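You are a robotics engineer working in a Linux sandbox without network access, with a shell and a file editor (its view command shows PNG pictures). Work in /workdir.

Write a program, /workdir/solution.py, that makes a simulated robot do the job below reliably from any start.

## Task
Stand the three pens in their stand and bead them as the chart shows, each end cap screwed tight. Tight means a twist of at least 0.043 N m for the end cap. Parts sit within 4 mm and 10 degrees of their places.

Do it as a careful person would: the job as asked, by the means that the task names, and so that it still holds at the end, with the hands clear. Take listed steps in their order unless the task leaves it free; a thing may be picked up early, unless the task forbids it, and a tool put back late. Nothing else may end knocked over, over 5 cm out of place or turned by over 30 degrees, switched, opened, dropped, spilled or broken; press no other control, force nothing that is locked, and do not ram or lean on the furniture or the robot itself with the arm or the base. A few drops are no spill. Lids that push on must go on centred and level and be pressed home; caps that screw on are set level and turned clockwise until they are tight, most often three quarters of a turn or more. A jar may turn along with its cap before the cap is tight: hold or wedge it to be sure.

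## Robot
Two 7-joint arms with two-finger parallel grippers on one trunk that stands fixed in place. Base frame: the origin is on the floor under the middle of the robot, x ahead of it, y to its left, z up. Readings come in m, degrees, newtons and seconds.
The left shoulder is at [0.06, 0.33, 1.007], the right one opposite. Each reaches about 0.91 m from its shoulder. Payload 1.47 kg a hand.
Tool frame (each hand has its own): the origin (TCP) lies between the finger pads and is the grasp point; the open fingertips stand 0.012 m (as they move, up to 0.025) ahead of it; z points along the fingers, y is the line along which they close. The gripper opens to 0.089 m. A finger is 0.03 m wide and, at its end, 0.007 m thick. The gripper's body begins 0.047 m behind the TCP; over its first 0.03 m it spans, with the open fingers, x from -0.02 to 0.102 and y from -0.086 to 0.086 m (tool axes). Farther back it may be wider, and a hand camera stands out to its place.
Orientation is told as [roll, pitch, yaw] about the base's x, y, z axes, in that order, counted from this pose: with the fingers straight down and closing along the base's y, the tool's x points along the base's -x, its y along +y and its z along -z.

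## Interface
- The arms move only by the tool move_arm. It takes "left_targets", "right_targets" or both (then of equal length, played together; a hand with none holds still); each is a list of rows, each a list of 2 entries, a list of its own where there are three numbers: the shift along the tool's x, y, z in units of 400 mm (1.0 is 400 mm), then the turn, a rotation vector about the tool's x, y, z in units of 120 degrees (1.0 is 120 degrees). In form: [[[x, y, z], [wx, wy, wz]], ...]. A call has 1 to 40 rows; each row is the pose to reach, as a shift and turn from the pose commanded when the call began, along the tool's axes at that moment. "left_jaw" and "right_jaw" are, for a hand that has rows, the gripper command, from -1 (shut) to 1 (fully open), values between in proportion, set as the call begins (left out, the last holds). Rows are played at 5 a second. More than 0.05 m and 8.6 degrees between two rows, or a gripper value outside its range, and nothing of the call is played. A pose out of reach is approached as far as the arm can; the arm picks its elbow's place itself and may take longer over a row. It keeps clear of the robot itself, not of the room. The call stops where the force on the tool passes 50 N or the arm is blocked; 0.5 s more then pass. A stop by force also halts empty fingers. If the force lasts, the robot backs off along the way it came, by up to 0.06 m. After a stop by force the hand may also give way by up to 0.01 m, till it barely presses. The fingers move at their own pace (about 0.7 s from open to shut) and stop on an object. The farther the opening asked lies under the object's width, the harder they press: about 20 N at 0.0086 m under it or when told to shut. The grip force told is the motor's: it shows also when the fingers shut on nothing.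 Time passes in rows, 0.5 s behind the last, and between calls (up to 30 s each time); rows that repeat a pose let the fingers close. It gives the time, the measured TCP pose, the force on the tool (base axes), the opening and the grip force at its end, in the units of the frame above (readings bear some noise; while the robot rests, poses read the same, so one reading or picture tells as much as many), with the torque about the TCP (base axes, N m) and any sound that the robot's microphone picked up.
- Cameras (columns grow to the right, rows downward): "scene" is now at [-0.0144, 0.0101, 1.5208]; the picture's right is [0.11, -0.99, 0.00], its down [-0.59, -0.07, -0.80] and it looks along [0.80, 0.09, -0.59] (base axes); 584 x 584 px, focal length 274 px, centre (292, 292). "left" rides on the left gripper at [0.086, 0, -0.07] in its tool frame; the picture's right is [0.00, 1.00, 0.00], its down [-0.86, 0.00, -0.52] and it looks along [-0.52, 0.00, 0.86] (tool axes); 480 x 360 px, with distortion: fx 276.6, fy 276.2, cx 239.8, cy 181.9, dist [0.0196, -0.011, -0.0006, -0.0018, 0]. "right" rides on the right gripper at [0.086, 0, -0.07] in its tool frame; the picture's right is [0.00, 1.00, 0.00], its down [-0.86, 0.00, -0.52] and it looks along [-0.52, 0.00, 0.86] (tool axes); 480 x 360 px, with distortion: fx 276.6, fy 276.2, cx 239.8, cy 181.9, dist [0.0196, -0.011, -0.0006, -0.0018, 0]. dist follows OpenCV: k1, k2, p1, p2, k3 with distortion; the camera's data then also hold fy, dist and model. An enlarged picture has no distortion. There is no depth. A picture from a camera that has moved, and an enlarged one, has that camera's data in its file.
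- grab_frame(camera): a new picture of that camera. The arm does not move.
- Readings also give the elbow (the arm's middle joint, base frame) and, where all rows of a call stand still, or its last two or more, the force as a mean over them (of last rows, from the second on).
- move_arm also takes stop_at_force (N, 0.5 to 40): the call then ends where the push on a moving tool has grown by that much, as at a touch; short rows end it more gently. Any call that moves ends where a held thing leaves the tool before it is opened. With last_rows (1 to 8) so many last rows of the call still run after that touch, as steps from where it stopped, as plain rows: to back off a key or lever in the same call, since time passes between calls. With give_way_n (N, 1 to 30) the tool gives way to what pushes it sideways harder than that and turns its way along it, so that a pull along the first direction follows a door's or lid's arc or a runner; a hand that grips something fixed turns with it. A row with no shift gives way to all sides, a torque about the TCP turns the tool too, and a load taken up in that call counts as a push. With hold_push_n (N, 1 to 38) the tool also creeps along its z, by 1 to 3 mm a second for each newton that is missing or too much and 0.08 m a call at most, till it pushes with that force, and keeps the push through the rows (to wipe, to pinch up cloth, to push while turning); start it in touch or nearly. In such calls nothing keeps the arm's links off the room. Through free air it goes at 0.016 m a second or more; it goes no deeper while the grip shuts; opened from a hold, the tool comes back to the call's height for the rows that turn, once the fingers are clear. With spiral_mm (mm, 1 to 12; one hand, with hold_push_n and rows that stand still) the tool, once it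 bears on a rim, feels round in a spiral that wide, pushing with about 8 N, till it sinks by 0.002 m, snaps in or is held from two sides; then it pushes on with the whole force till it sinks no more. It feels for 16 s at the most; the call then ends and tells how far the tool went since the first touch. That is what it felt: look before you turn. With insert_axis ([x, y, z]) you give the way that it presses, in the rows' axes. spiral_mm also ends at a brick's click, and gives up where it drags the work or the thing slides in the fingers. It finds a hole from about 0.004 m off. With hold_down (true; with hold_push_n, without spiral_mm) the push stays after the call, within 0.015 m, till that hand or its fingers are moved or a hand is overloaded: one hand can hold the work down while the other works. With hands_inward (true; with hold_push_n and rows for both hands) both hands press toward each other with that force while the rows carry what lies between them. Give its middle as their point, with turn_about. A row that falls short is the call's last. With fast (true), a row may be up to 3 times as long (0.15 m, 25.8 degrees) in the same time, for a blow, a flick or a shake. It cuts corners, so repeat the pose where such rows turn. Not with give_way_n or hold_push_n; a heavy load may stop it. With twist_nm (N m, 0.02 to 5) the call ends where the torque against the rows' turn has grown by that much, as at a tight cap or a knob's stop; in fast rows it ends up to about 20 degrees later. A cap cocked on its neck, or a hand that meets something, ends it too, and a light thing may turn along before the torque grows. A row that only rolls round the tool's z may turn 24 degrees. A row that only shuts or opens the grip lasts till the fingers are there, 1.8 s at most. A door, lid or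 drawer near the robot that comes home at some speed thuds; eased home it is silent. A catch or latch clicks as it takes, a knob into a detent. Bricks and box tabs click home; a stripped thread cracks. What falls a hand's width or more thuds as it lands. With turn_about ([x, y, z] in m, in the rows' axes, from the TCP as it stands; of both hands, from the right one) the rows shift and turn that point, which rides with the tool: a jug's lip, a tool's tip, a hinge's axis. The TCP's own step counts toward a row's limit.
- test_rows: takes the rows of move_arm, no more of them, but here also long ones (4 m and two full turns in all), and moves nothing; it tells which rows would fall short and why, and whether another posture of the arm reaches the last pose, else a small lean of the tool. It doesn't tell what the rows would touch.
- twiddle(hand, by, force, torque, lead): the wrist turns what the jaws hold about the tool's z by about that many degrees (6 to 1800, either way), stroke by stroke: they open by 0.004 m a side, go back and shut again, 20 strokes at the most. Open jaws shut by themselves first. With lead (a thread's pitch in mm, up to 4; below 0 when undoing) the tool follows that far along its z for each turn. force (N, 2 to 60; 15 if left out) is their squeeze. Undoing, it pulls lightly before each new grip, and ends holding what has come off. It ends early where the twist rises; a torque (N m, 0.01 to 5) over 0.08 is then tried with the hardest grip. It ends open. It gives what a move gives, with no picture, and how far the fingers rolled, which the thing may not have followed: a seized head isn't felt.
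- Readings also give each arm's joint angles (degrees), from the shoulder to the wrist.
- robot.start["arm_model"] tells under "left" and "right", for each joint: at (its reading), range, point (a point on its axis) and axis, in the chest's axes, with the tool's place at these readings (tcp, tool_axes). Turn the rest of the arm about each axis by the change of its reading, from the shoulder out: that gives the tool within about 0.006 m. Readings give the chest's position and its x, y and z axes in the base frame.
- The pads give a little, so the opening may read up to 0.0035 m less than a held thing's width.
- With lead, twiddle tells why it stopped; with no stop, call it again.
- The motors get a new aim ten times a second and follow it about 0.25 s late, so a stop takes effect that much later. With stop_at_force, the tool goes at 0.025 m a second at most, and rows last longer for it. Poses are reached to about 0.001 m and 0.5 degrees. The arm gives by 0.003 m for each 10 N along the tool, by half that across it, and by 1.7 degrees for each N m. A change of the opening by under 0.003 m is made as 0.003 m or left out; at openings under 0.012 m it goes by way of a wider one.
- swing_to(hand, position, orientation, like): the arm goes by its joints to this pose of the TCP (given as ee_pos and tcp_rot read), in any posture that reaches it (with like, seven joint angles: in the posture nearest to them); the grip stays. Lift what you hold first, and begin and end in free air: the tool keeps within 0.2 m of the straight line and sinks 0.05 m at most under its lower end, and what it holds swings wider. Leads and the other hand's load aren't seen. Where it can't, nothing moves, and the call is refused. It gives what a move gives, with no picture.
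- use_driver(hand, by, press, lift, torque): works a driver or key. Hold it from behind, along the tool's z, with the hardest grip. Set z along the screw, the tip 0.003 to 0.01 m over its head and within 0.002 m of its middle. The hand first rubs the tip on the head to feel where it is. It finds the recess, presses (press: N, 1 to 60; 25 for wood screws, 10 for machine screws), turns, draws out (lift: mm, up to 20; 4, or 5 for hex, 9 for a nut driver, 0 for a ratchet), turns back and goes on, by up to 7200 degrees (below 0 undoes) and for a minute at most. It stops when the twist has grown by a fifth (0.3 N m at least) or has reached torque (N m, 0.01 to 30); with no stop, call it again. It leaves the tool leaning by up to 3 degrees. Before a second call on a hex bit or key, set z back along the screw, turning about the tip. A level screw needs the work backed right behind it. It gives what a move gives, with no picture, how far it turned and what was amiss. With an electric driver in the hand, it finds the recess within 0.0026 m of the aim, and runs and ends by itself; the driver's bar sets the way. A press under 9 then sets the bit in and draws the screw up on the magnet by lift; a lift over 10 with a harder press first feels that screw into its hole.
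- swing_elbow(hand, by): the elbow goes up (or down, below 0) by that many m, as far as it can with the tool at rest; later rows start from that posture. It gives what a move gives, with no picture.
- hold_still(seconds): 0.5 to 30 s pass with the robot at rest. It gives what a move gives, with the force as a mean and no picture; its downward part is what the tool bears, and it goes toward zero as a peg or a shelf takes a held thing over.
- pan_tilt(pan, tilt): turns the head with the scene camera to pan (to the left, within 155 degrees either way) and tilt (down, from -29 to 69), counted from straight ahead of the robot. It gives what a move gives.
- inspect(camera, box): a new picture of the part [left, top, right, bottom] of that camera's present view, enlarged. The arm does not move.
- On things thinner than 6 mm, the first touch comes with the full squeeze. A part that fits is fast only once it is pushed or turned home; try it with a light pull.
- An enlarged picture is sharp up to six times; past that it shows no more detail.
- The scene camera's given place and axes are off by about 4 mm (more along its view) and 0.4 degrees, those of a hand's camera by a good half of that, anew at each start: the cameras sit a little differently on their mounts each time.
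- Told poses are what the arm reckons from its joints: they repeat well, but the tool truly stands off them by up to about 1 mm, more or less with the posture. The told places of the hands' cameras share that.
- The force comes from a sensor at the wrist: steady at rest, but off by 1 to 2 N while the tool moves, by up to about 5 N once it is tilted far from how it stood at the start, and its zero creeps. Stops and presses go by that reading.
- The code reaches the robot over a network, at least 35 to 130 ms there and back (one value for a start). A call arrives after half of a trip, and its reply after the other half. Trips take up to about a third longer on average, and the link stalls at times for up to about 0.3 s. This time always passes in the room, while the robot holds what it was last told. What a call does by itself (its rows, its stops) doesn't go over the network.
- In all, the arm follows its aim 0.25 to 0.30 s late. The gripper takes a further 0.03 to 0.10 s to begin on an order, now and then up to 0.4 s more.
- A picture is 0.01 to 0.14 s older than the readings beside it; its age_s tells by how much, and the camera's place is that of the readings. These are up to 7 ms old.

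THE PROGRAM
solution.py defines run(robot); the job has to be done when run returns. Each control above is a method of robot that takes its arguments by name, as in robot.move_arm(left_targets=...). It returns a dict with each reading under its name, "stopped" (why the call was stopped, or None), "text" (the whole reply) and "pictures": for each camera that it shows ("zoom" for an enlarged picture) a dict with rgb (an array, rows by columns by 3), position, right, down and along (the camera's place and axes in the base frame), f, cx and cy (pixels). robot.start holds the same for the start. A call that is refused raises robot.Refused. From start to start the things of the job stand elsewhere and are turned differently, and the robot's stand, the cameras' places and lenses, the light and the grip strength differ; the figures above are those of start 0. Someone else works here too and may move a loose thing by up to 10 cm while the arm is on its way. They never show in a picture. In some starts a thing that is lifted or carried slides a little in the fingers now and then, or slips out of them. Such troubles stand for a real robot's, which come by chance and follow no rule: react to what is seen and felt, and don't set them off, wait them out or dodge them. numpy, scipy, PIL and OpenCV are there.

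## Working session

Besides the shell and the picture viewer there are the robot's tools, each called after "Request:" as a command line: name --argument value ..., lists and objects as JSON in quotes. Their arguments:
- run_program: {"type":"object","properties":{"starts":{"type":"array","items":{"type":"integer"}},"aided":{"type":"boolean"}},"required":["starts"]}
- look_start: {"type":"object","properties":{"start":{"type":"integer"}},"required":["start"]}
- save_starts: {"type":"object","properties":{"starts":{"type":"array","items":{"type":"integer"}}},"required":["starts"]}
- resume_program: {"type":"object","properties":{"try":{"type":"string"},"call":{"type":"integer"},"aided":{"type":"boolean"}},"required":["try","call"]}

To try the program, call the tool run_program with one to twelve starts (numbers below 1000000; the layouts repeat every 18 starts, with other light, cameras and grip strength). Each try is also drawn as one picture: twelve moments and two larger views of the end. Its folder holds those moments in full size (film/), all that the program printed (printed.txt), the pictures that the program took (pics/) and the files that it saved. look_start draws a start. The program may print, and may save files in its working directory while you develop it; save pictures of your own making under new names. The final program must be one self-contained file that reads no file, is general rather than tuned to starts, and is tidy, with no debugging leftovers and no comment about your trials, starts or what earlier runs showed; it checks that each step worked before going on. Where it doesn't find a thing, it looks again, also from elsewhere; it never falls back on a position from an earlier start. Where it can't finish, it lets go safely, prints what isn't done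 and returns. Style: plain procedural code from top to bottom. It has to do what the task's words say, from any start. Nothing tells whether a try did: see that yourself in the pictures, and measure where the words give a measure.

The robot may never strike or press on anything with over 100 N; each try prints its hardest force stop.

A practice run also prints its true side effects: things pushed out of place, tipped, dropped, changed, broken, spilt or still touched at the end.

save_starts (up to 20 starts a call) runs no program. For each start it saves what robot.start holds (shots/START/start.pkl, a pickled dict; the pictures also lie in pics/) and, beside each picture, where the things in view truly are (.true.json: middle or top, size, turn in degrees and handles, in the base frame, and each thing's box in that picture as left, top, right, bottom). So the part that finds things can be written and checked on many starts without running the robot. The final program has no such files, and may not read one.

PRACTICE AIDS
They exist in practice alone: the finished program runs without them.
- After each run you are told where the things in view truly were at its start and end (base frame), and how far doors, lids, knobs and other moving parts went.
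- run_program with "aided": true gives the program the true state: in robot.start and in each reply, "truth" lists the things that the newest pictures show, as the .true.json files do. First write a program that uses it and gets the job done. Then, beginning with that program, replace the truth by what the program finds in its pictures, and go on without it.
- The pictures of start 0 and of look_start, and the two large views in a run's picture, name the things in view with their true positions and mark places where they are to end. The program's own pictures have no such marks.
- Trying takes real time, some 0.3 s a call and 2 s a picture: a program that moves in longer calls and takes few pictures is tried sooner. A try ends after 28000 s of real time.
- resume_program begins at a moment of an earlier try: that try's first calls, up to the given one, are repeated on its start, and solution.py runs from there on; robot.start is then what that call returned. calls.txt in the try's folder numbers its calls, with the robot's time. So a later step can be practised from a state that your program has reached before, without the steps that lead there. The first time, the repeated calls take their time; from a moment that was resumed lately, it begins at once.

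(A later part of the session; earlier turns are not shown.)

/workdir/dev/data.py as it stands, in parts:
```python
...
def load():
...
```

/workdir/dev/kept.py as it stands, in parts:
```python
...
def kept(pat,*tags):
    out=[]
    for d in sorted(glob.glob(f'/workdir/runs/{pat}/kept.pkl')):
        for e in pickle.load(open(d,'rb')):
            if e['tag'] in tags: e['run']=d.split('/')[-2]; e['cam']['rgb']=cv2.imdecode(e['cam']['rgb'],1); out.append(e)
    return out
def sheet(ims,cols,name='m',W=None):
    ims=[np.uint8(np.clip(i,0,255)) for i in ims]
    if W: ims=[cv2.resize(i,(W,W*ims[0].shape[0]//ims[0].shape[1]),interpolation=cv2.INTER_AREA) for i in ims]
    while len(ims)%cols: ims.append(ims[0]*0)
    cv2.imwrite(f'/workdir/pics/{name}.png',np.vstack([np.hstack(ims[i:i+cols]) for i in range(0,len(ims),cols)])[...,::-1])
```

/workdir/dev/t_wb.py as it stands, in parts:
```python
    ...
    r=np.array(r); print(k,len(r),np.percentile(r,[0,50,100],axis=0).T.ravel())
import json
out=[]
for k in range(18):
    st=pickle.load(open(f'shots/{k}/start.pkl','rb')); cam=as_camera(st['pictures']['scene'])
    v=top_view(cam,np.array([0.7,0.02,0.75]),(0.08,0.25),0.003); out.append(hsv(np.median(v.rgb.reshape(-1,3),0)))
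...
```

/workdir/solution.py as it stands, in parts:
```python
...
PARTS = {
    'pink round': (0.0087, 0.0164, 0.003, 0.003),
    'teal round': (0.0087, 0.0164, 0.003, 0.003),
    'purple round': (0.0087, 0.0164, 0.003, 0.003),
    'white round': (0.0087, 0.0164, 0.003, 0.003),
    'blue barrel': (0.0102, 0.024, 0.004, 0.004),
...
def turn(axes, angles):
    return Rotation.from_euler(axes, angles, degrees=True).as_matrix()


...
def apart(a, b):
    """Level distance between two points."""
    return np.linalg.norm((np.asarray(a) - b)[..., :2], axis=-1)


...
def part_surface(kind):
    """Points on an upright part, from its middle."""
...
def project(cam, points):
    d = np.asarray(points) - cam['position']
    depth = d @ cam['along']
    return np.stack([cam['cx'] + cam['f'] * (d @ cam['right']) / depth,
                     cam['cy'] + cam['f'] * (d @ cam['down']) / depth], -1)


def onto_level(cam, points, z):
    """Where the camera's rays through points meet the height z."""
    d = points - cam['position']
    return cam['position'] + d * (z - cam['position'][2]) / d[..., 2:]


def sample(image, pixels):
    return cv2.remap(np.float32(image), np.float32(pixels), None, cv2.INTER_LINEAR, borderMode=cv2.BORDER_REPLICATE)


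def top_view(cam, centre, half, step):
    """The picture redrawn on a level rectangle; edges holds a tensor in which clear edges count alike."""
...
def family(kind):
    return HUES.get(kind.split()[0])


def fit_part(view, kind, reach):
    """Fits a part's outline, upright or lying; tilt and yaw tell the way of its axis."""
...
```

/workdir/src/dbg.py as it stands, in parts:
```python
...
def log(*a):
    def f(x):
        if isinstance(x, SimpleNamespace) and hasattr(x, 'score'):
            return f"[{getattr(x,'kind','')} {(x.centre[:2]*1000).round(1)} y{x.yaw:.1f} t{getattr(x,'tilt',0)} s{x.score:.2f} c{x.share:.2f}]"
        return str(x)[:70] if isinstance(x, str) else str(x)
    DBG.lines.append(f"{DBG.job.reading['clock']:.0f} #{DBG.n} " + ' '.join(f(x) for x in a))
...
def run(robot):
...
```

Request:
run_program --starts '[36,40,45,39,37,38]' --aided true

```text
start 36: the program ran to its end; ended at 602 s after 391 calls; force stops 0; side effects: none; picture: runs/030_start36/film.png
truly, at the start (base frame, m): pen stand middle [0.798, 0.082, 0.771], turned -90.0 degrees; pink pen middle [0.753, 0.362, 0.771], turned 0.0 degrees; pink round bead middle [0.753, -0.263, 0.758], turned 171.0 degrees; gold spacer bead middle [0.58, 0.356, 0.754], turned -146.0 degrees; white cube bead middle [0.621, -0.233, 0.757], turned -90.0 degrees; gold spacer bead middle [0.623, -0.092, 0.754], turned 70.0 degrees; pink round bead middle [0.58, 0.432, 0.758], turned 97.0 degrees; teal pen middle [0.797, 0.362, 0.771], turned 0.0 degrees; gold spacer bead middle [0.672, -0.081, 0.754], turned -6.0 degrees; teal round bead middle [0.662, 0.261, 0.758], turned 120.0 degrees; yellow cube bead middle [0.673, -0.233, 0.757], turned -90.0 degrees; white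 round bead middle [0.64, -0.059, 0.758], turned -6.0 degrees; gold spacer bead middle [0.673, -0.133, 0.754], turned -90.0 degrees; purple pen middle [0.709, 0.362, 0.771], turned 0.0 degrees; purple round bead middle [0.673, -0.183, 0.758], turned -90.0 degrees; blue barrel bead middle [0.621, -0.183, 0.762], turned -90.0 degrees
truly, at the end (base frame, m): pen stand middle [0.799, 0.079, 0.771], turned -90.0 degrees; pink pen middle [0.798, 0.144, 0.833], turned -32.0 degrees; gold spacer bead middle [0.58, 0.356, 0.754], turned -146.0 degrees; gold spacer bead middle [0.623, -0.092, 0.754], turned 70.0 degrees; pink round bead middle [0.796, 0.144, 0.895], turned 54.0 degrees; teal pen middle [0.799, 0.079, 0.833], turned -32.0 degrees; gold spacer bead middle [0.673, -0.08, 0.754], turned -12.0 degrees; teal round bead middle [0.662, 0.261, 0.758], turned 120.0 degrees; white round bead middle [0.64, -0.059, 0.758], turned -6.0 degrees; purple pen middle [0.798, 0.014, 0.833], turned -45.0 degrees; purple round bead middle [0.673, -0.183, 0.758], turned -90.0 degrees; end cap middle [0.795, 0.144, 0.912], turned -174.0 degrees; end cap middle [0.719, 0.061, 0.757], turned -103.0 degrees; end cap middle [0.625, -0.015, 0.757], turned 140.0 degrees; pen bead board middle [0.713, 0.082, 0.745], turned -90.0 degrees; pen rest middle [0.753, 0.392, 0.761], turned -90.0 degrees
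580 s: the right hand was stopped on its way up
586 s: the right hand did not get to its place (stopped in row 7 (right hand): the arm was blocked (forearm on something outside); the commanded pose is now the measured one)
591 s: the right hand did not get to its place (stopped in row 7 (right hand): the arm was blocked (forearm on something outside); the commanded pose is now the measured one)
602 s: the right hand was stopped on its way up
done -0.439 [(6, True), (0, False), (0, False)]

start 40: the program ran to its end; ended at 1536 s after 1028 calls; force stops 0; side effects: none; picture: runs/030_start40/film.png
truly, at the start (base frame, m): pen stand middle [0.807, 0.021, 0.771], turned -90.0 degrees; pink pen middle [0.761, 0.302, 0.771], turned 0.0 degrees; pink round bead middle [0.726, -0.237, 0.758], turned -168.0 degrees; gold spacer bead middle [0.566, 0.401, 0.747], turned -89.0 degrees; white cube bead middle [0.631, -0.294, 0.757], turned -90.0 degrees; gold spacer bead middle [0.631, -0.084, 0.754], turned -60.0 degrees; pink round bead middle [0.546, 0.16, 0.748], turned -62.0 degrees; teal pen middle [0.805, 0.302, 0.771], turned 0.0 degrees; gold spacer bead middle [0.711, -0.122, 0.754], turned -40.0 degrees; teal round bead middle [0.622, 0.402, 0.758], turned 70.0 degrees; yellow cube bead middle [0.683, -0.294, 0.757], turned -90.0 degrees; white round bead middle [0.816, -0.164, 0.758], turned 22.0 degrees; gold spacer bead middle [0.633, -0.132, 0.754], turned 127.0 degrees; purple pen middle [0.717, 0.301, 0.771], turned 0.0 degrees; purple round bead middle [0.683, -0.244, 0.758], turned -90.0 degrees; blue barrel bead middle [0.631, -0.244, 0.762], turned -90.0 degrees
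truly, at the end (base frame, m): pen stand middle [0.809, 0.021, 0.771], turned -90.0 degrees; pink pen middle [0.807, 0.085, 0.833], turned -5.0 degrees; pink round bead middle [0.807, 0.084, 0.846], turned -139.0 degrees; gold spacer bead middle [0.566, 0.401, 0.747], turned -89.0 degrees; white cube bead middle [0.806, 0.084, 0.871], turned -47.0 degrees; gold spacer bead middle [0.805, 0.021, 0.899], turned -49.0 degrees; pink round bead middle [0.805, 0.083, 0.895], turned -64.0 degrees; teal pen middle [0.808, 0.021, 0.833], turned -38.0 degrees; teal round bead middle [0.806, 0.021, 0.855], turned 52.0 degrees; yellow cube bead middle [0.806, 0.021, 0.871], turned -67.0 degrees; gold spacer bead middle [0.807, 0.021, 0.842], turned 132.0 degrees; purple pen middle [0.811, -0.043, 0.833], turned -44.0 degrees; purple round bead middle [0.812, -0.043, 0.846], turned -49.0 degrees; blue barrel bead middle [0.812, -0.042, 0.866], turned -80.0 degrees; white round bead middle [0.806, 0.021, 0.887], turned 162.0 degrees; end cap middle [0.662, 0.076, 0.757], turned 0.0 degrees
919 s: no end cap could be taken
1027 s: no end cap could be taken
1180 s: no end cap could be taken
1536 s: the left hand has no room to take the gold spacer
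done -0.3809 [(6, True), (6, True), (3, False)]

start 45: the program ran to its end; ended at 500 s after 350 calls; force stops 0; side effects: none; picture: runs/030_start45/film.png
truly, at the start (base frame, m): pen stand middle [0.803, -0.124, 0.771], turned 173.0 degrees; pink pen middle [0.753, 0.212, 0.771], turned 0.0 degrees; pink round bead middle [0.772, -0.34, 0.758], turned -91.0 degrees; gold spacer bead middle [0.568, 0.181, 0.754], turned -127.0 degrees; white cube bead middle [0.621, -0.383, 0.757], turned -90.0 degrees; gold spacer bead middle [0.623, -0.183, 0.754], turned -130.0 degrees; pink round bead middle [0.576, 0.363, 0.748], turned 72.0 degrees; teal pen middle [0.797, 0.212, 0.771], turned 0.0 degrees; gold spacer bead middle [0.75, -0.224, 0.754], turned -40.0 degrees; teal round bead middle [0.664, 0.142, 0.758], turned -153.0 degrees; yellow cube bead middle [0.673, -0.383, 0.757], turned -90.0 degrees; white round bead middle [0.621, -0.273, 0.758], turned -59.0 degrees; gold spacer bead middle [0.75, -0.276, 0.754], turned 35.0 degrees; purple pen middle [0.709, 0.212, 0.771], turned 0.0 degrees; purple round bead middle [0.673, -0.333, 0.758], turned -90.0 degrees; blue barrel bead middle [0.621, -0.333, 0.762], turned -90.0 degrees
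truly, at the end (base frame, m): pen stand middle [0.711, -0.103, 0.771], turned 174.0 degrees; pink pen middle [0.776, -0.109, 0.833], turned -89.0 degrees; gold spacer bead middle [0.568, 0.181, 0.754], turned -127.0 degrees; gold spacer bead middle [0.623, -0.183, 0.754], turned -130.0 degrees; pink round bead middle [0.529, 0.435, 0.748], turned 68.0 degrees; teal pen middle [0.709, -0.104, 0.833], turned -52.0 degrees; gold spacer bead middle [0.775, -0.108, 0.883], turned 13.0 degrees; teal round bead middle [0.664, 0.142, 0.758], turned -153.0 degrees; yellow cube bead middle [0.673, -0.383, 0.757], turned -90.0 degrees; gold spacer bead middle [0.75, -0.276, 0.754], turned 35.0 degrees; purple pen middle [0.647, -0.096, 0.833], turned -53.0 degrees; purple round bead middle [0.673, -0.333, 0.758], turned -90.0 degrees; white round bead middle [0.549, 0.311, 0.748], turned -159.0 degrees; gold spacer bead middle [0.776, -0.108, 0.859], turned 21.0 degrees; end cap middle [0.622, -0.004, 0.757], turned 58.0 degrees; end cap middle [0.667, -0.048, 0.757], turned 20.0 degrees
214 s: the fingers missed the pink round
425 s: no pink round could be taken
464 s: no pink round could be taken
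499 s: no pink round could be taken
done -0.3769 [(4, False), (0, False), (0, False)]

start 39: the program ran to its end; ended at 1425 s after 910 calls; force stops 0; side effects: none; picture: runs/030_start39/film.png
truly, at the start (base frame, m): pen stand middle [0.799, 0.028, 0.771], turned -90.0 degrees; pink pen middle [0.753, 0.308, 0.771], turned 0.0 degrees; pink round bead middle [0.739, -0.313, 0.758], turned 94.0 degrees; gold spacer bead middle [0.543, 0.383, 0.744], turned -163.0 degrees; white cube bead middle [0.622, -0.287, 0.757], turned -90.0 degrees; gold spacer bead middle [0.64, -0.082, 0.754], turned -35.0 degrees; pink round bead middle [0.544, 0.269, 0.748], turned -19.0 degrees; teal pen middle [0.797, 0.308, 0.771], turned 0.0 degrees; gold spacer bead middle [0.709, -0.113, 0.754], turned -141.0 degrees; teal round bead middle [0.578, 0.321, 0.758], turned 74.0 degrees; yellow cube bead middle [0.674, -0.287, 0.757], turned -90.0 degrees; white round bead middle [0.802, -0.178, 0.758], turned 154.0 degrees; gold spacer bead middle [0.637, -0.113, 0.754], turned 176.0 degrees; purple pen middle [0.709, 0.308, 0.771], turned 0.0 degrees; purple round bead middle [0.674, -0.237, 0.758], turned -90.0 degrees; blue barrel bead middle [0.622, -0.237, 0.762], turned -90.0 degrees
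truly, at the end (base frame, m): pen stand middle [0.797, 0.025, 0.771], turned -90.0 degrees; pink pen middle [0.796, 0.092, 0.833], turned -19.0 degrees; gold spacer bead middle [0.543, 0.383, 0.744], turned -163.0 degrees; gold spacer bead middle [0.795, 0.026, 0.842], turned 12.0 degrees; pink round bead middle [0.795, 0.095, 0.895], turned -30.0 degrees; teal pen middle [0.795, 0.025, 0.833], turned -40.0 degrees; teal round bead middle [0.794, 0.026, 0.855], turned 50.0 degrees; gold spacer bead middle [0.792, 0.026, 0.899], turned -179.0 degrees; purple pen middle [0.8, -0.04, 0.833], turned -45.0 degrees; purple round bead middle [0.801, -0.04, 0.846], turned -28.0 degrees; blue barrel bead middle [0.801, -0.039, 0.866], turned -80.0 degrees; white round bead middle [0.804, 0.05, 0.801], turned 151.0 degrees; gold spacer bead middle [0.795, 0.095, 0.883], turned -167.0 degrees; end cap middle [0.632, 0.073, 0.757], turned -104.0 degrees; end cap middle [0.795, 0.095, 0.912], turned -62.0 degrees; end cap middle [0.792, 0.025, 0.912], turned -29.0 degrees
157 s: the fingers missed the pink round
748 s: the white round is not on the teal pen
1261 s: no white round could be taken
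1425 s: no white round could be taken
done -0.507 [(6, True), (6, True), (2, False)]

start 37: the program ran to its end; ended at 1358 s after 927 calls; force stops 0; side effects: none; picture: runs/030_start37/film.png
truly, at the start (base frame, m): pen stand middle [0.775, -0.083, 0.771], turned 94.0 degrees; pink pen middle [0.753, 0.212, 0.771], turned 0.0 degrees; pink round bead middle [0.749, -0.33, 0.758], turned 130.0 degrees; gold spacer bead middle [0.657, 0.04, 0.754], turned 34.0 degrees; white cube bead middle [0.621, -0.383, 0.757], turned -90.0 degrees; gold spacer bead middle [0.687, -0.269, 0.754], turned -151.0 degrees; pink round bead middle [0.579, 0.046, 0.758], turned 100.0 degrees; teal pen middle [0.797, 0.212, 0.771], turned 0.0 degrees; gold spacer bead middle [0.638, -0.202, 0.754], turned -90.0 degrees; teal round bead middle [0.636, 0.153, 0.758], turned 30.0 degrees; yellow cube bead middle [0.673, -0.383, 0.757], turned -90.0 degrees; white round bead middle [0.672, -0.173, 0.758], turned 93.0 degrees; gold spacer bead middle [0.706, -0.216, 0.754], turned 10.0 degrees; purple pen middle [0.709, 0.212, 0.771], turned 0.0 degrees; purple round bead middle [0.673, -0.333, 0.758], turned -90.0 degrees; blue barrel bead middle [0.621, -0.333, 0.762], turned -90.0 degrees
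truly, at the end (base frame, m): pen stand middle [0.768, -0.086, 0.771], turned 94.0 degrees; pink pen middle [0.765, -0.023, 0.833], turned -48.0 degrees; pink round bead middle [0.766, -0.024, 0.846], turned 149.0 degrees; gold spacer bead middle [0.77, -0.086, 0.842], turned 51.0 degrees; white cube bead middle [0.766, -0.025, 0.871], turned -72.0 degrees; gold spacer bead middle [0.766, -0.024, 0.859], turned -141.0 degrees; pink round bead middle [0.766, -0.026, 0.895], turned -71.0 degrees; teal pen middle [0.77, -0.086, 0.833], turned -58.0 degrees; gold spacer bead middle [0.766, -0.025, 0.883], turned -90.0 degrees; teal round bead middle [0.771, -0.086, 0.855], turned 13.0 degrees; yellow cube bead middle [0.771, -0.085, 0.871], turned -61.0 degrees; purple pen middle [0.771, -0.15, 0.833], turned -57.0 degrees; purple round bead middle [0.771, -0.149, 0.846], turned -77.0 degrees; blue barrel bead middle [0.77, -0.149, 0.866], turned -77.0 degrees; end cap middle [0.772, -0.086, 0.912], turned 113.0 degrees; end cap middle [0.767, -0.026, 0.914], turned 35.0 degrees
303 s: the pink round is not on the pink pen
1051 s: the left hand did not get to its place (None)
1266 s: no end cap could be taken
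1358 s: no end cap could be taken
done -0.3871 [(6, True), (6, True), (4, False)]

start 38: the program ran to its end; ended at 1226 s after 761 calls; force stops 0; side effects: none; picture: runs/030_start38/film.png
truly, at the start (base frame, m): pen stand middle [0.798, -0.018, 0.771], turned -90.0 degrees; pink pen middle [0.753, 0.262, 0.771], turned 0.0 degrees; pink round bead middle [0.758, -0.328, 0.758], turned -79.0 degrees; gold spacer bead middle [0.579, 0.369, 0.754], turned 133.0 degrees; white cube bead middle [0.621, -0.333, 0.757], turned -90.0 degrees; gold spacer bead middle [0.798, -0.186, 0.754], turned -138.0 degrees; pink round bead middle [0.549, 0.148, 0.748], turned 101.0 degrees; teal pen middle [0.797, 0.262, 0.771], turned 0.0 degrees; gold spacer bead middle [0.703, -0.167, 0.754], turned -157.0 degrees; teal round bead middle [0.591, 0.319, 0.758], turned -80.0 degrees; yellow cube bead middle [0.673, -0.333, 0.757], turned -90.0 degrees; white round bead middle [0.656, -0.174, 0.758], turned 129.0 degrees; gold spacer bead middle [0.663, -0.128, 0.754], turned -48.0 degrees; purple pen middle [0.709, 0.262, 0.771], turned 0.0 degrees; purple round bead middle [0.673, -0.283, 0.758], turned -90.0 degrees; blue barrel bead middle [0.621, -0.283, 0.762], turned -90.0 degrees
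truly, at the end (base frame, m): pen stand middle [0.796, -0.015, 0.771], turned -91.0 degrees; pink pen middle [0.799, 0.049, 0.833], turned -23.0 degrees; pink round bead middle [0.8, 0.049, 0.846], turned -53.0 degrees; gold spacer bead middle [0.791, -0.077, 0.899], turned 99.0 degrees; white cube bead middle [0.801, 0.048, 0.871], turned -63.0 degrees; pink round bead middle [0.802, 0.048, 0.895], turned 85.0 degrees; teal pen middle [0.795, -0.013, 0.833], turned -52.0 degrees; gold spacer bead middle [0.795, -0.013, 0.842], turned -168.0 degrees; teal round bead middle [0.794, -0.012, 0.855], turned -102.0 degrees; yellow cube bead middle [0.794, -0.011, 0.871], turned -71.0 degrees; white round bead middle [0.793, -0.011, 0.887], turned 138.0 degrees; purple pen middle [0.794, -0.079, 0.833], turned -54.0 degrees; purple round bead middle [0.793, -0.078, 0.846], turned -80.0 degrees; blue barrel bead middle [0.792, -0.078, 0.866], turned -80.0 degrees; white round bead middle [0.792, -0.077, 0.886], turned 144.0 degrees; end cap middle [0.802, 0.047, 0.914], turned -167.0 degrees
done -0.3669 [(6, True), (6, True), (5, True)]
```

```bash
cd /workdir/runs; for s in 36 37 38 39 40; do echo == $s; grep -E "lower end cap|screwed|cap (left|right)|hold " 030_start$s/log.txt | cut -c1-260; done
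```

```text
== 36
361 #257 hold right 0.0050 0.0107 33 None
361 #257 cap left -54.04860990234005 10.95139009765995
376 #266 lower end cap 0.0064 0.0038 [ 0.5 -0.6] True [-0.7, -0.3, 1.8]
549 #359 screwed 1463 [65, 65, 65, 65, 65, 65, 65, 65, 19, 20, 65, 65, 2, 65, 65, 65, 65, 1, 65, 39, 65, 65, 65, 65, 65, 62, 1, 14, 3, 1, 1] 27.5
== 37
494 #349 hold left 0.0050 0.0109 -26 None
494 #349 cap right -3.803180578954496 63.696819421045504
508 #358 lower end cap 0.0064 0.0022 [-0.  -0.1] True [0.5, -0.5, 0.2]
569 #388 screwed 535 [2, 68, 68, 67, 63, 51, 68, 67, 19, 62] 21.6
856 #599 hold left 0.0049 0.0109 -30 None
856 #599 cap right -8.550800899878094 58.9491991001219
869 #608 lower end cap 0.0064 0.0024 [ 0.5 -0.2] True [-0.4, -0.6, 0.1]
1038 #689 screwed 1474 [47, 67, 27, 36, 67, 67, 67, 68, 67, 54, 67, 68, 58, 67, 68, 67, 39, 68, 67, 67, 68, 47, 26, 57, 50, 21, 2] 21.9
== 38
367 #259 hold right 0.0050 0.0108 27 None
367 #259 cap left -60.80177090407962 6.698229095920382
380 #268 lower end cap 0.0064 0.0037 [-0.1 -0.6] False [-0.9, -0.8, 3.4]
419 #286 screwed 257 [17, 57, 67, 68, 26, 22] 27.6
636 #436 hold left 0.0050 0.0108 -25 None
636 #436 cap right -4.399892812167632 63.100107187832364
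651 #445 lower end cap 0.0064 0.0041 [ 0.3 -0.1] False [-2.5, -2.3, 4.8]
823 #526 screwed 1494 [67, 67, 67, 67, 67, 67, 68, 47, 67, 67, 68, 67, 67, 68, 68, 68, 68, 67, 67, 67, 67, 35, 30, 10, 12, 12, 2] 28.8
1021 #656 hold left 0.0050 0.0108 -29 None
1021 #656 cap right -8.783312913820208 58.71668708617979
1035 #665 lower end cap 0.0064 0.0033 [-0.1 -0.5] True [-2.0, -1.8, 3.0]
1202 #746 screwed 1511 [68, 68, 67, 68, 67, 68, 67, 68, 68, 67, 67, 67, 67, 68, 67, 68, 67, 67, 68, 68, 67, 23, 3, 23, 4, 11, 30] 27.6
== 39
409 #293 hold right 0.0050 0.0108 30 None
409 #293 cap left -57.74720482835998 9.75279517164002
422 #302 lower end cap 0.0064 0.0040 [-0.1  0. ] True [0.1, 0.3, -0.2]
597 #389 screwed 1451 [3, 68, 67, 17, 67, 68, 68, 67, 67, 66, 68, 67, 67, 68, 68, 68, 68, 68, 3, 68, 68, 68, 68, 4, 48, 13, 9, 1, 1] 28.1
862 #580 hold right 0.0050 0.0108 26 None
862 #580 cap left -62.221244033905194 5.278755966094803
876 #589 lower end cap 0.0064 0.0041 [-0.1  0.6] True [1.2, 0.2, 1.0]
1060 #679 screwed 1466 [67, 68, 6, 68, 67, 13, 67, 67, 68, 68, 68, 5, 67, 3, 67, 67, 68, 68, 68, 67, 68, 67, 67, 67, 51, 16, 13, 8, 1, 1] 27.3
== 40
434 #312 hold right 0.0050 0.0109 29 None
434 #312 cap left -57.997057183663145 7.002942816336855
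448 #321 lower end cap 0.0064 0.0031 [-0.   0.1] False [-0.9, -0.3, 3.9]
613 #411 screwed 1478 [65, 65, 65, 65, 65, 65, 2, 65, 65, 65, 65, 65, 65, 65, 65, 65, 65, 65, 65, 65, 2, 65, 65, 65, 13, 15, 4, 8, 1, 3] 25.2
1222 #840 hold right 0.0050 0.0109 25 None
1222 #840 cap left -62.39978050708395 5.100219492916047
1235 #849 lower end cap 0.0064 0.0031 [0.1 0.4] False [-1.7, -0.1, 4.2]
1404 #933 screwed 1469 [67, 68, 68, 67, 67, 67, 68, 68, 68, 68, 67, 68, 68, 67, 68, 68, 67, 67, 2, 67, 67, 68, 21, 10, 2, 13, 1, 2] 25.0
```

```bash
cd /workdir/runs; cat > ../dev/tr.sh <<'E'
# tr.sh rundir k before [moves]: log lines before the k-th trouble
d=/workdir/runs/$1; l=$(grep -n TROUBLE $d/log.txt | sed -n $2p | cut -d: -f1); sed -n "$((l>$3?l-$3:1)),${l}p" $d/log.txt | cut -c1-${W:-170}
if [ -n "$4" ]; then n=$(sed -n ${l}p $d/log.txt | sed 's/[^#]*#\([0-9]*\) .*/\1/'); awk -v n=$n '{k=substr($1,2)+0} k<=n' $d/moves.txt | tail -$4 | cut -c1-130; fi
E
sh ../dev/tr.sh 030_start36 1 6 9; echo; sh ../dev/tr.sh 030_start40 1 40
```

```text
549 #359 screwed 1463 [65, 65, 65, 65, 65, 65, 65, 65, 19, 20, 65, 65, 2, 65, 65, 65, 65, 1, 65, 39, 65, 65, 65, 65, 65, 62, 1, 14, 3, 1, 1] 27.5
555 #363 top end cap [ [795.1 143.8] y0.0 t0 s0.50 c0.92]
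571 #373 examine right gold spacer [gold spacer [671.1 -81.3] y0.0 t0 s0.75 c0.83] [0. 0.]
571 #373 grasp 0.0032 28 [ 3.5  0.  -2.8]
576 #376 pick gold spacer 0.0141 None [-0.1 -0.4 -0.2]
   #378 stopped: stopped in row 4 (right hand): the arm was blocked (forearm on something outside); the commanded pose is now the measured one
580 #378 TROUBLE the right hand was stopped on its way up
#369 566 move_ right [0.761 0.124 1.01 ] q[34 49 -1 60 -1 26  1] e[ 0.27 -0.19  1.16] F[0.2, 0.0, -0.6] w0.0225
#370 568 swing right [ 0.663 -0.084  1.008] q[ 23  11  -1 119   3   3  -2] e[ 0.16 -0.29  1.28] F[0.2, 0.0, -0.3] w0.0225
#371 569 swing right [ 0.664 -0.085  0.888] q[ 20  25   2 123   3 -15  -4] e[ 0.22 -0.27  1.25] F[-0.1, -0.1, -0.6] w0.0225
#372 571 move_ right [ 0.663 -0.084  0.828] q[ 20  34   3 122   3 -22  -3] e[ 0.25 -0.26  1.22] F[0.1, 0.0, -0.3] w0.0496
#374 574 move_ right [ 0.664 -0.09   0.793] q[-24  54  36 111 -55 -17  -2] e[ 0.31 -0.41  1.14] F[0.3, 0.1, -0.1] w0.0235
#375 575 move_ right [ 0.664 -0.09   0.777] q[-23  56  34 110 -54 -19  -3] e[ 0.32 -0.4   1.13] F[0.2, -0.1, 0.0] w0.0235
#376 576 move_ right [ 0.664 -0.09   0.777] q[-22  56  34 110 -54 -19  -3] e[ 0.32 -0.4   1.13] F[0.2, 0.0, 0.1] w0.0141
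#377 578 move_ right [ 0.664 -0.089  0.807] q[-26  53  39 112 -55 -16  -2] e[ 0.31 -0.42  1.15] F[0.1, -0.1, -0.3] w0.0141
#378 580 move_ right [ 0.665 -0.075  0.864] q[-32  49  48 113 -56  -8   0] e[ 0.29 -0.43  1.17] F[0.2, -0.2, -0.1] w0.0141

728 #495 top yellow cube [ [806.6  21.8] y25.0 t0 s0.67 c0.89]
738 #502 examine left white round [white round [611.8 177.2] y0.0 t0 s0.78 c0.97] [ 0.  -0.3]
738 #502 bore 0.14 (0, 0)
738 #502 grasp 0.0035 -5 [ 6.5  0.  -5. ]
742 #505 pick white round 0.0172 None [-0.7  0.3  0.5]
748 #510 stand left [ [811.1  22.8] y90.0 t0 s0.62 c1.00]
752 #514 tip teal 3 [-3.2 -0.4] 0.60
752 #515 held 0.55 [ 0.4 -0.3]
757 #517 lower white round 0.0311 0.0309 [0.6 0. ] False [-0.5, -1.1, 1.2]
761 #521 top white round [ [809.3  22.8] y0.0 t0 s0.79 c1.00]
769 #527 examine right gold spacer [gold spacer [630.6 -84.3] y0.0 t0 s0.77 c0.94] [-5.5 -1.5]
769 #527 grasp 0.0035 -3 [ 3.5  0.  -2.8]
773 #530 pick gold spacer 0.0132 None [-0.4  0.2  0.2]
779 #535 stand right [ [808.4  22.1] y90.0 t0 s0.62 c1.00]
783 #539 tip teal 4 [-1.   1.2] 0.64
783 #540 held 0.66 [ 0.8 -0.9]
788 #542 lower gold spacer 0.0147 0.0150 [ 0.2 -0.4] False [2.3, 1.6, 2.3]
791 #546 top gold spacer [ [806.   22.4] y0.0 t0 s0.84 c0.44]
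798 #552 examine right white cube [end cap [ 828.2 -227.6] y250.0 t90 s0.07 c1.00] [-3.  13.5]
808 #558 rim [0. 0. 0.]
808 #559 examine left white cube [white cube [862.6 403.3] y0.0 t0 s0.38 c0.75] [5.  2.2]
818 #565 rim [ 0.7 -6.3  0. ]
818 #566 examine right white cube [white cube [ 859.7 -356.5] y0.0 t0 s0.38 c1.00] [3.8 0. ]
828 #572 parts blue barrel [ 636. -241.] 0.53; gold spacer [574. 400.] 0.50; purple round [ 687. -241.] 0.50; white round [ 815. -164.] 0.56; gold spacer [ 842. -460.] 0.
828 #573 parts blue barrel [ 636. -241.] 0.53; gold spacer [574. 400.] 0.50; purple round [ 687. -241.] 0.50; white round [ 815. -164.] 0.56; gold spacer [ 842. -460.] 0.
833 #577 parts blue barrel [ 636. -241.] 0.53; gold spacer [574. 400.] 0.50; purple round [ 687. -241.] 0.50; white round [ 815. -164.] 0.56; gold spacer [ 842. -460.] 0.
833 #578 parts blue barrel [ 636. -241.] 0.53; gold spacer [574. 400.] 0.50; purple round [ 687. -241.] 0.50; white round [ 815. -164.] 0.56; gold spacer [ 842. -460.] 0.
843 #584 parts blue barrel [ 636. -241.] 0.53; gold spacer [574. 400.] 0.50; purple round [ 687. -241.] 0.50; white round [ 815. -164.] 0.56; gold spacer [ 842. -460.] 0.
843 #585 parts blue barrel [ 636. -241.] 0.53; gold spacer [574. 400.] 0.50; purple round [ 687. -241.] 0.50; white round [ 815. -164.] 0.56; gold spacer [ 842. -460.] 0.
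848 #589 parts blue barrel [ 636. -241.] 0.53; gold spacer [574. 400.] 0.50; purple round [ 687. -241.] 0.50; white round [ 815. -164.] 0.56; gold spacer [ 842. -460.] 0.
848 #590 parts blue barrel [ 636. -241.] 0.53; gold spacer [574. 400.] 0.50; purple round [ 687. -241.] 0.50; white round [ 815. -164.] 0.56; gold spacer [ 842. -460.] 0.
857 #596 examine left end cap [end cap [659.8  74.6] y0.0 t0 s0.42 c1.00] [-4.2 -3.3]
869 #602 examine right end cap [end cap [ 787.  -205.6] y240.0 t90 s0.07 c1.00] [-1.  -7.5]
879 #608 examine left white cube [end cap [821.7 292.6] y270.0 t90 s0.21 c0.59] [-7.  16.5]
890 #614 examine right white cube [end cap [ 831.5 -220.7] y270.0 t90 s0.08 c1.00] [-1.2 17.2]
902 #620 rim [-1.4  7.   0. ]
902 #621 examine left white cube [end cap [864.5 404. ] y270.0 t90 s0.39 c0.73] [7.  3.7]
912 #627 rim [ 0.7 -7.   0. ]
912 #628 examine right white cube [white cube [ 859.6 -356.4] y0.0 t0 s0.38 c1.00] [ 3.8 -0.7]
919 #632 examine right white cube [white round [ 774.8 -468.4] y0.0 t90 s0.07 c0.35] [-7.2 12.5]
919 #632 TROUBLE no end cap could be taken
```

```bash
cd /workdir; cat dev/kept.py; grep -h "examine" runs/030_*/log.txt | grep "\[end cap" | awk '{print $5,$6,$(NF-4),$(NF-3),$(NF-2),$(NF-1)}' | sort | uniq | tr '\n' ';' | cut -c1-2500; cd dev; python3 - <<'E'
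from kept import *
ks=[k for k in kept('030_*','examine') if k['kind']=='end cap']
print(len(ks)); sheet([k['cam']['rgb'] for k in ks][:24],8,W=200)
E
```

```text
import pickle,cv2,numpy as np,sys,glob
sys.path.insert(0,'/workdir')
def kept(pat,*tags):
    out=[]
    for d in sorted(glob.glob(f'/workdir/runs/{pat}/kept.pkl')):
        for e in pickle.load(open(d,'rb')):
            if e['tag'] in tags: e['run']=d.split('/')[-2]; e['cam']['rgb']=cv2.imdecode(e['cam']['rgb'],1); out.append(e)
    return out
def sheet(ims,cols,name='m',W=None):
    ims=[np.uint8(np.clip(i,0,255)) for i in ims]
    if W: ims=[cv2.resize(i,(W,W*ims[0].shape[0]//ims[0].shape[1]),interpolation=cv2.INTER_AREA) for i in ims]
    while len(ims)%cols: ims.append(ims[0]*0)
    cv2.imwrite(f'/workdir/pics/{name}.png',np.vstack([np.hstack(ims[i:i+cols]) for i in range(0,len(ims),cols)])[...,::-1])
end cap c1.00] [ -9.8 -14.;end cap s0.06 c1.00] [ 5.;end cap s0.07 c1.00] [ -9.2;end cap s0.15 c1.00] [ 7.2;end cap s0.15 c1.00] [ 8.;end cap s0.41 c1.00] [-4.5 -2.;end cap s0.41 c1.00] [-5.2 -2.;end cap s0.44 c1.00] [-6.2 -2.;end cap t0 s0.07 c1.00] [-11.5;end cap t0 s0.41 c1.00] [-4.5;end cap t0 s0.42 c1.00] [-4.2;end cap t0 s0.42 c1.00] [-4.5;end cap t0 s0.42 c1.00] [-6.;end cap t0 s0.42 c1.00] [-6.5;end cap t0 s0.43 c1.00] [-1.8;end cap t0 s0.43 c1.00] [-2.8;end cap t0 s0.43 c1.00] [-4.8;end cap t0 s0.43 c1.00] [-6.;end cap t0 s0.43 c1.00] [-6.2;end cap t0 s0.44 c1.00] [-1.8;end cap t0 s0.45 c1.00] [-2.;end cap t0 s0.45 c1.00] [-2.2;end cap t0 s0.45 c1.00] [-3.2;end cap t0 s0.45 c1.00] [-6.;end cap t0 s0.45 c1.00] [-6.2;end cap t0 s0.46 c1.00] [-6.;end cap t0 s0.48 c1.00] [-4.2;end cap t0 s0.50 c1.00] [-1.2;end cap t90 s0.05 c0.67] [14.8;end cap t90 s0.06 c1.00] [-10.2;end cap t90 s0.07 c1.00] [-1.;end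 cap t90 s0.07 c1.00] [-10.2;end cap t90 s0.07 c1.00] [-5.;white cube s0.06 c1.00] [ -8.8;white cube s0.07 c1.00] [ -3.8;white cube s0.30 c0.88] [-5.8 8.;white cube s0.33 c0.86] [-5.8 17.;white cube t90 s0.07 c1.00] [-3.;white cube t90 s0.08 c1.00] [-0.8;white cube t90 s0.08 c1.00] [-1.2;white cube t90 s0.20 c1.00] [16.5;white cube t90 s0.21 c0.59] [-7.;white cube t90 s0.23 c0.81] [17.2;white cube t90 s0.30 c0.84] [-4.5;white cube t90 s0.31 c0.86] [-7.2;white cube t90 s0.32 c0.73] [-3.8;white cube t90 s0.39 c0.73] [7.;white round c1.00] [ 8.5 -2.;white round s0.06 c1.00] [ -8.8;white round s0.10 c0.49] [-4.5 15.;white round s0.43 c1.00] [9.8 0.;white round t0 s0.43 c1.00] [10.;white round t0 s0.45 c1.00] [9.;white round t0 s0.48 c1.00] [-4.;white round t0 s0.49 c1.00] [4.5;white round t0 s0.64 c0.94] [8.;white round t90 s0.19 c0.96] [-12.8;
35
```

View /workdir/pics/m.png

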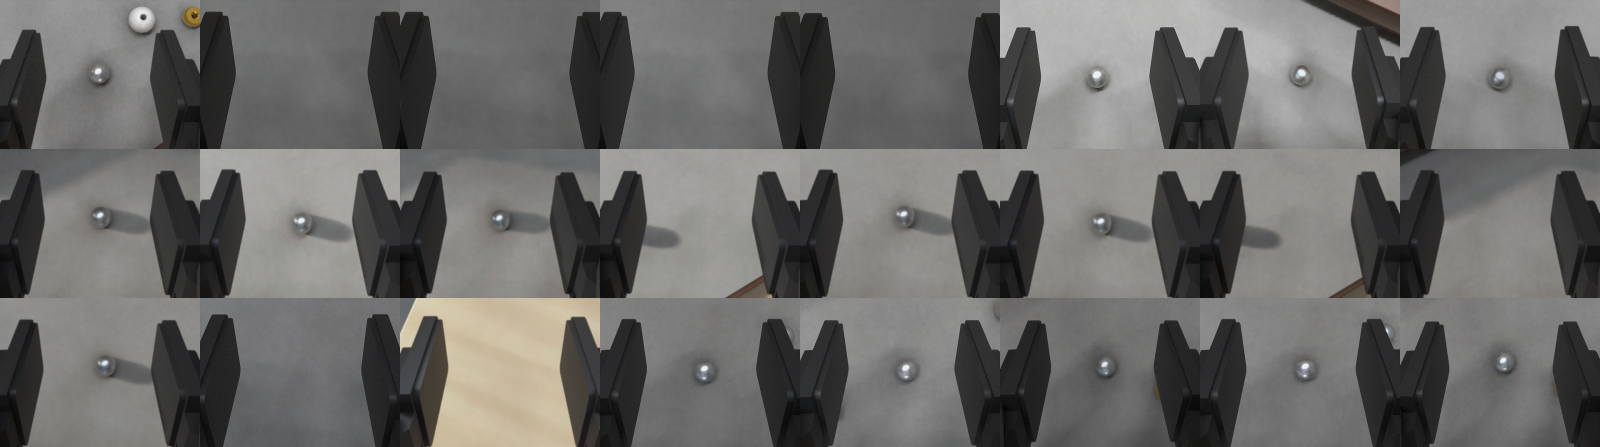

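```bash
cd /workdir/dev; cat > t_cap.py <<'E'
from kept import *
import solution as S, importlib
from solution import *
ims=[]
ks=[k for k in kept('030_*','examine') if family(k['kind']) is None]
for k in ks:
    cam=dict(k['cam']); cam['rgb']=np.float32(cam['rgb'])
    v=top_view(cam,k['centre'],0.034,0.00025)
    fs=[fit_part(v,kind,0.018) for kind in PARTS if family(kind) is None]
    f=max(fs,key=lambda f:f.score)
    if not 0.36<f.score<0.56: continue
    im=np.uint8(np.clip(cam['rgb'],0,255)).copy()
    px=project(cam,f.centre+part_surface(f.kind)@turn('yz',[f.tilt,f.yaw]).T)
    c=px.mean(0); M=np.array([[3,0,100-3*c[0]],[0,3,100-3*c[1]]])
    im=cv2.warpAffine(im,M,(200,200),flags=cv2.INTER_CUBIC)
    for p in cv2.convexHull(np.int32((px-c)*3+100))[::2,0]: cv2.circle(im,tuple(map(int,p)),0,(255,0,0),1)
    cv2.putText(im,f"{k['run'][-2:]} {f.kind[-5:]} "+' '.join(f'{x.score*100:.0f}' for x in fs),(2,12),0,.45,(255,255,0))
    ims.append(im)
print(len(ims)); sheet(ims[:48:2][:24],8)
E
python3 t_cap.py
```

```text
54
```

View /workdir/pics/m.png

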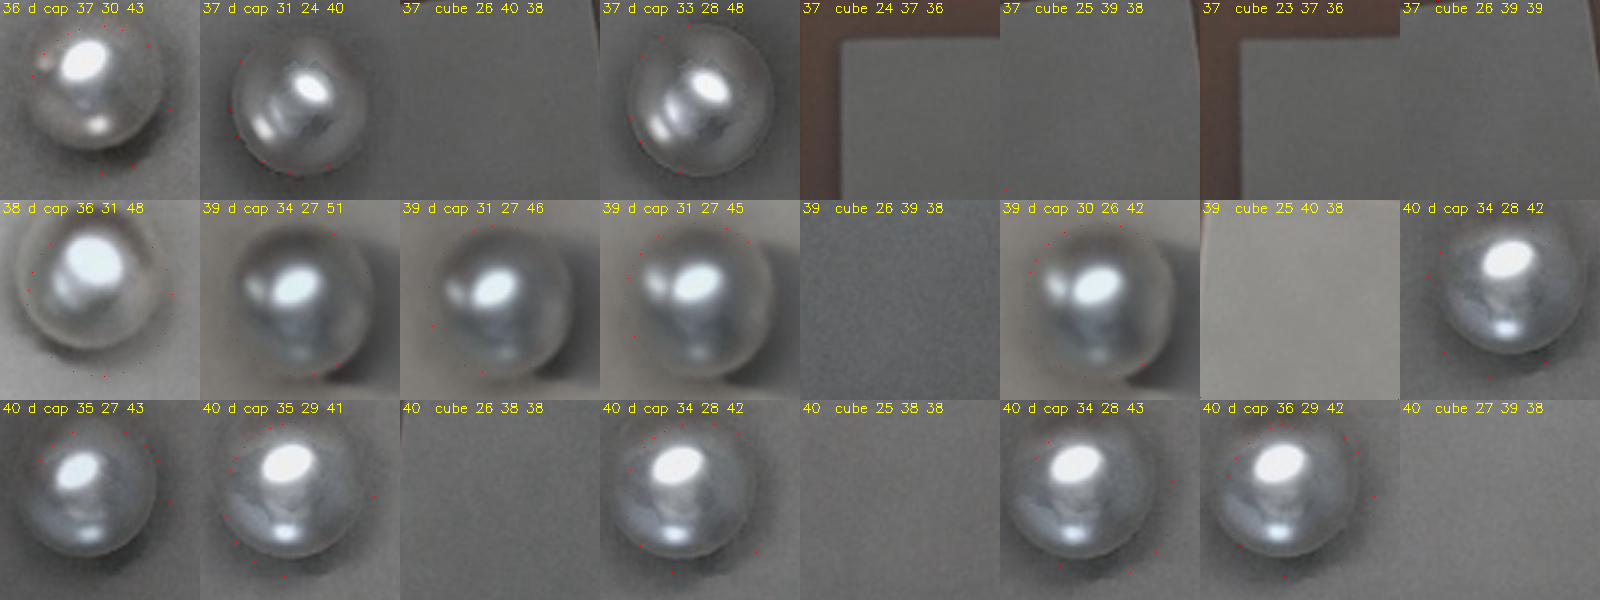

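```bash
cd /workdir/dev; cat > t_cap2.py <<'E'
from kept import *
import solution as S
from solution import *
def tv(cam, centre, half, step, hp, c):
    v=top_view(cam,centre,half,step)
    L=np.log(v.rgb+15); B=cv2.GaussianBlur(L,(0,0),1.2)
    if hp: B=B-cv2.GaussianBlur(L,(0,0),hp)
    dx,dy=np.gradient(B,axis=(0,1))
    t=np.stack([(dx*dx).sum(2),(dx*dy).sum(2),(dy*dy).sum(2)]); s=np.sqrt(t[0]+t[2])
    v.edges=t*v.seen/(s*(s+c)+1e-9); return v
ks=[k for k in kept('030_*','examine')]
res={}
for k in ks:
    cam=dict(k['cam']); cam['rgb']=np.float32(cam['rgb'])
    tr=[t for t in (k['truth'] or []) if ('bead' in t['name'] or 'cap' in t['name']) and apart(t['centre'],k['centre'])<0.018 and t['centre'][2]<0.78]
    if family(k['kind']) is not None and (not tr or np.random.RandomState(k['n']).rand()>0.4): continue
    for hp,c in ((0,.05),(4,.03),(2.5,.02),(2.5,.01)):
        v=tv(cam,k['centre'],0.034,0.00025,hp,c)
        f=max([fit_part(v,kind,0.018) for kind in PARTS if family(kind)==family(k['kind'])],key=lambda f:f.score)
        px=project(cam,f.centre+0.7*part_surface(f.kind)*np.random.rand(1512,1)**.5); b=np.log(sample(cam['rgb'].max(2),px[None])+15)
        name=tr[0]['name'].replace(' bead','') if tr else 'none'
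        err=apart(onto_level(cam,f.centre,tr[0]['centre'][2]),np.array(tr[0]['centre']))*1000 if tr else 0
        res.setdefault((name,hp,c),[]).append((f.score,err,b.std(),f.kind==name,f.tilt>0))
for key in sorted(res):
    a=np.array(res[key]); print(key,len(a),'score',np.percentile(a[:,0],[0,50,100]).round(2),'err',np.percentile(a[:,1],[50,100]).round(1),'std',np.percentile(a[:,2],[0,50,100]).round(2),'ok',a[:,3].mean().round(2),'lying',a[:,4].mean().round(2))
E
python3 t_cap2.py | grep -E "cap|none|white|spacer|pink"
```

```text
('gold spacer', 0, 0.05) 5 score [0.68 0.74 0.76] err [0.7 1.7] std [0.42 0.64 0.7 ] ok 1.0 lying 0.0
('gold spacer', 2.5, 0.01) 5 score [0.81 0.89 0.89] err [0.9 1.5] std [0.4  0.64 0.71] ok 1.0 lying 0.0
('gold spacer', 2.5, 0.02) 5 score [0.71 0.81 0.83] err [0.9 1.5] std [0.41 0.64 0.71] ok 1.0 lying 0.0
('gold spacer', 4, 0.03) 5 score [0.73 0.77 0.8 ] err [0.9 1.3] std [0.4  0.65 0.69] ok 1.0 lying 0.0
('none', 0, 0.05) 94 score [0.06 0.39 0.78] err [0. 0.] std [0.   0.08 0.98] ok 0.0 lying 0.34
('none', 2.5, 0.01) 94 score [0.07 0.44 0.85] err [0. 0.] std [0.   0.04 1.  ] ok 0.0 lying 0.52
('none', 2.5, 0.02) 94 score [0.04 0.37 0.75] err [0. 0.] std [0.   0.08 1.  ] ok 0.0 lying 0.4
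('none', 4, 0.03) 94 score [0.04 0.38 0.77] err [0. 0.] std [0.   0.07 0.99] ok 0.0 lying 0.41
('pink round', 0, 0.05) 8 score [0.62 0.64 0.65] err [0.9 1.6] std [0.57 0.77 0.86] ok 1.0 lying 0.0
('pink round', 2.5, 0.01) 8 score [0.72 0.77 0.78] err [0.9 1.8] std [0.57 0.78 0.85] ok 1.0 lying 0.75
('pink round', 2.5, 0.02) 8 score [0.6  0.65 0.66] err [0.9 1.8] std [0.57 0.78 0.86] ok 1.0 lying 0.88
('pink round', 4, 0.03) 8 score [0.61 0.64 0.65] err [0.8 1.8] std [0.59 0.79 0.85] ok 1.0 lying 0.62
('white cube', 0, 0.05) 6 score [0.77 0.81 0.83] err [0.7 1.8] std [0.51 0.65 0.71] ok 1.0 lying 0.0
('white cube', 2.5, 0.01) 6 score [0.83 0.84 0.88] err [0.7 1.6] std [0.5  0.64 0.69] ok 1.0 lying 0.0
('white cube', 2.5, 0.02) 6 score [0.75 0.77 0.82] err [0.7 1.6] std [0.49 0.65 0.68] ok 1.0 lying 0.0
('white cube', 4, 0.03) 6 score [0.76 0.79 0.82] err [0.7 1.6] std [0.5  0.62 0.7 ] ok 1.0 lying 0.0
('white round', 0, 0.05) 9 score [0.72 0.74 0.75] err [0.8 1.4] std [0.67 0.7  1.  ] ok 1.0 lying 0.0
('white round', 2.5, 0.01) 9 score [0.75 0.77 0.82] err [1.1 1.4] std [0.67 0.7  1.  ] ok 1.0 lying 0.11
('white round', 2.5, 0.02) 9 score [0.64 0.67 0.71] err [1.1 1.4] std [0.67 0.7  1.02] ok 1.0 lying 0.11
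('white round', 4, 0.03) 9 score [0.68 0.71 0.73] err [0.8 1.4] std [0.68 0.69 1.  ] ok 1.0 lying 0.0
```

```bash
cd /workdir/dev; python3 - <<'E'
s=open('t_cap2.py').read()
s=s.replace("ks=[k for","import json\ndef caps(run):\n    return [t for f in glob.glob(f\"/workdir/shots/{int(run.split('start')[1])%18}/pics/*.true.json\") for t in json.load(open(f))['things'] if 'cap' in t['name']]\nks=[k for")
s=s.replace("for t in (k['truth'] or []) if","for t in (k['truth'] or [])+caps(k['run']) if")
s=s.replace("(not tr or np.random.RandomState(k['n']).rand()>0.4)","1")
s=s.replace("    for hp,c in","    if tr and 'cap' not in tr[0]['name']: continue\n    for hp,c in")
s=s.replace("        res.setdefault","        if not tr and b.std()>.12 and hp==0: print('?',k['run'],k['n'],f.kind,f.centre.round(3),round(f.score,2),round(b.std(),2))\n        res.setdefault")
open('t_cap2.py','w').write(s)
E
python3 t_cap2.py | cut -c1-150
```

```text
? 030_start36 239 end cap [ 0.622 -0.015  0.757] 0.43 0.27
? 030_start36 243 end cap [0.703 0.172 0.758] 0.49 0.28
? 030_start37 320 end cap [0.619 0.005 0.758] 0.4 0.27
? 030_start37 324 end cap [ 0.615 -0.152  0.758] 0.43 0.29
? 030_start37 334 end cap [ 0.705 -0.066  0.758] 0.63 0.32
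? 030_start37 485 white round [0.64  0.281 0.758] 0.78 0.92
? 030_start37 585 end cap [0.619 0.005 0.758] 0.48 0.29
? 030_start37 814 end cap [ 0.615 -0.152  0.758] 0.45 0.28
? 030_start37 878 end cap [ 0.615 -0.152  0.758] 0.43 0.3
? 030_start38 245 end cap [0.621 0.083 0.757] 0.45 0.27
? 030_start38 422 end cap [ 0.703 -0.011  0.757] 0.48 0.28
? 030_start38 590 white round [0.648 0.146 0.758] 0.74 0.72
? 030_start38 642 end cap [ 0.649 -0.098  0.757] 0.45 0.29
? 030_start39 186 white round [0.548 0.188 0.748] 0.69 0.77
? 030_start39 279 end cap [0.676 0.021 0.757] 0.51 0.32
? 030_start39 479 white round [0.547 0.188 0.748] 0.7 0.81
? 030_start39 562 end cap [0.632 0.073 0.757] 0.42 0.3
? 030_start39 566 end cap [ 0.654 -0.027  0.757] 0.46 0.33
? 030_start39 798 end cap [0.631 0.073 0.757] 0.45 0.32
? 030_start39 832 end cap [0.632 0.073 0.757] 0.42 0.33
? 030_start39 884 end cap [0.631 0.073 0.757] 0.43 0.33
? 030_start40 233 end cap [0.66  0.077 0.757] 0.42 0.25
? 030_start40 237 end cap [0.66  0.02  0.757] 0.44 0.24
? 030_start40 241 end cap [ 0.664 -0.06   0.757] 0.43 0.27
? 030_start40 253 white round [0.612 0.177 0.758] 0.77 0.91
? 030_start40 294 end cap [0.66  0.075 0.757] 0.41 0.26
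? 030_start40 298 end cap [ 0.664 -0.06   0.757] 0.45 0.25
? 030_start40 502 white round [0.612 0.177 0.758] 0.78 0.98
? 030_start40 596 end cap [0.66  0.074 0.757] 0.42 0.27
? 030_start40 647 end cap [0.66  0.019 0.757] 0.45 0.28
? 030_start40 651 end cap [0.66  0.074 0.757] 0.43 0.27
? 030_start40 691 end cap [0.66  0.075 0.757] 0.42 0.26
? 030_start40 726 end cap [0.66  0.019 0.757] 0.43 0.25
? 030_start40 730 end cap [0.66  0.075 0.757] 0.43 0.28
? 030_start40 775 end cap [0.66  0.076 0.757] 0.42 0.25
? 030_start40 826 end cap [0.66  0.02  0.757] 0.46 0.28
? 030_start45 212 white round [0.549 0.311 0.748] 0.7 0.83
('none', 0, 0.05) 94 score [0.06 0.39 0.78] err [0. 0.] std [0.   0.08 0.98] ok 0.0 lying 0.34
('none', 2.5, 0.01) 94 score [0.07 0.44 0.85] err [0. 0.] std [0.   0.04 0.98] ok 0.0 lying 0.52
('none', 2.5, 0.02) 94 score [0.04 0.37 0.75] err [0. 0.] std [0.   0.08 1.  ] ok 0.0 lying 0.4
('none', 4, 0.03) 94 score [0.04 0.38 0.77] err [0. 0.] std [0.   0.07 0.98] ok 0.0 lying 0.41
```

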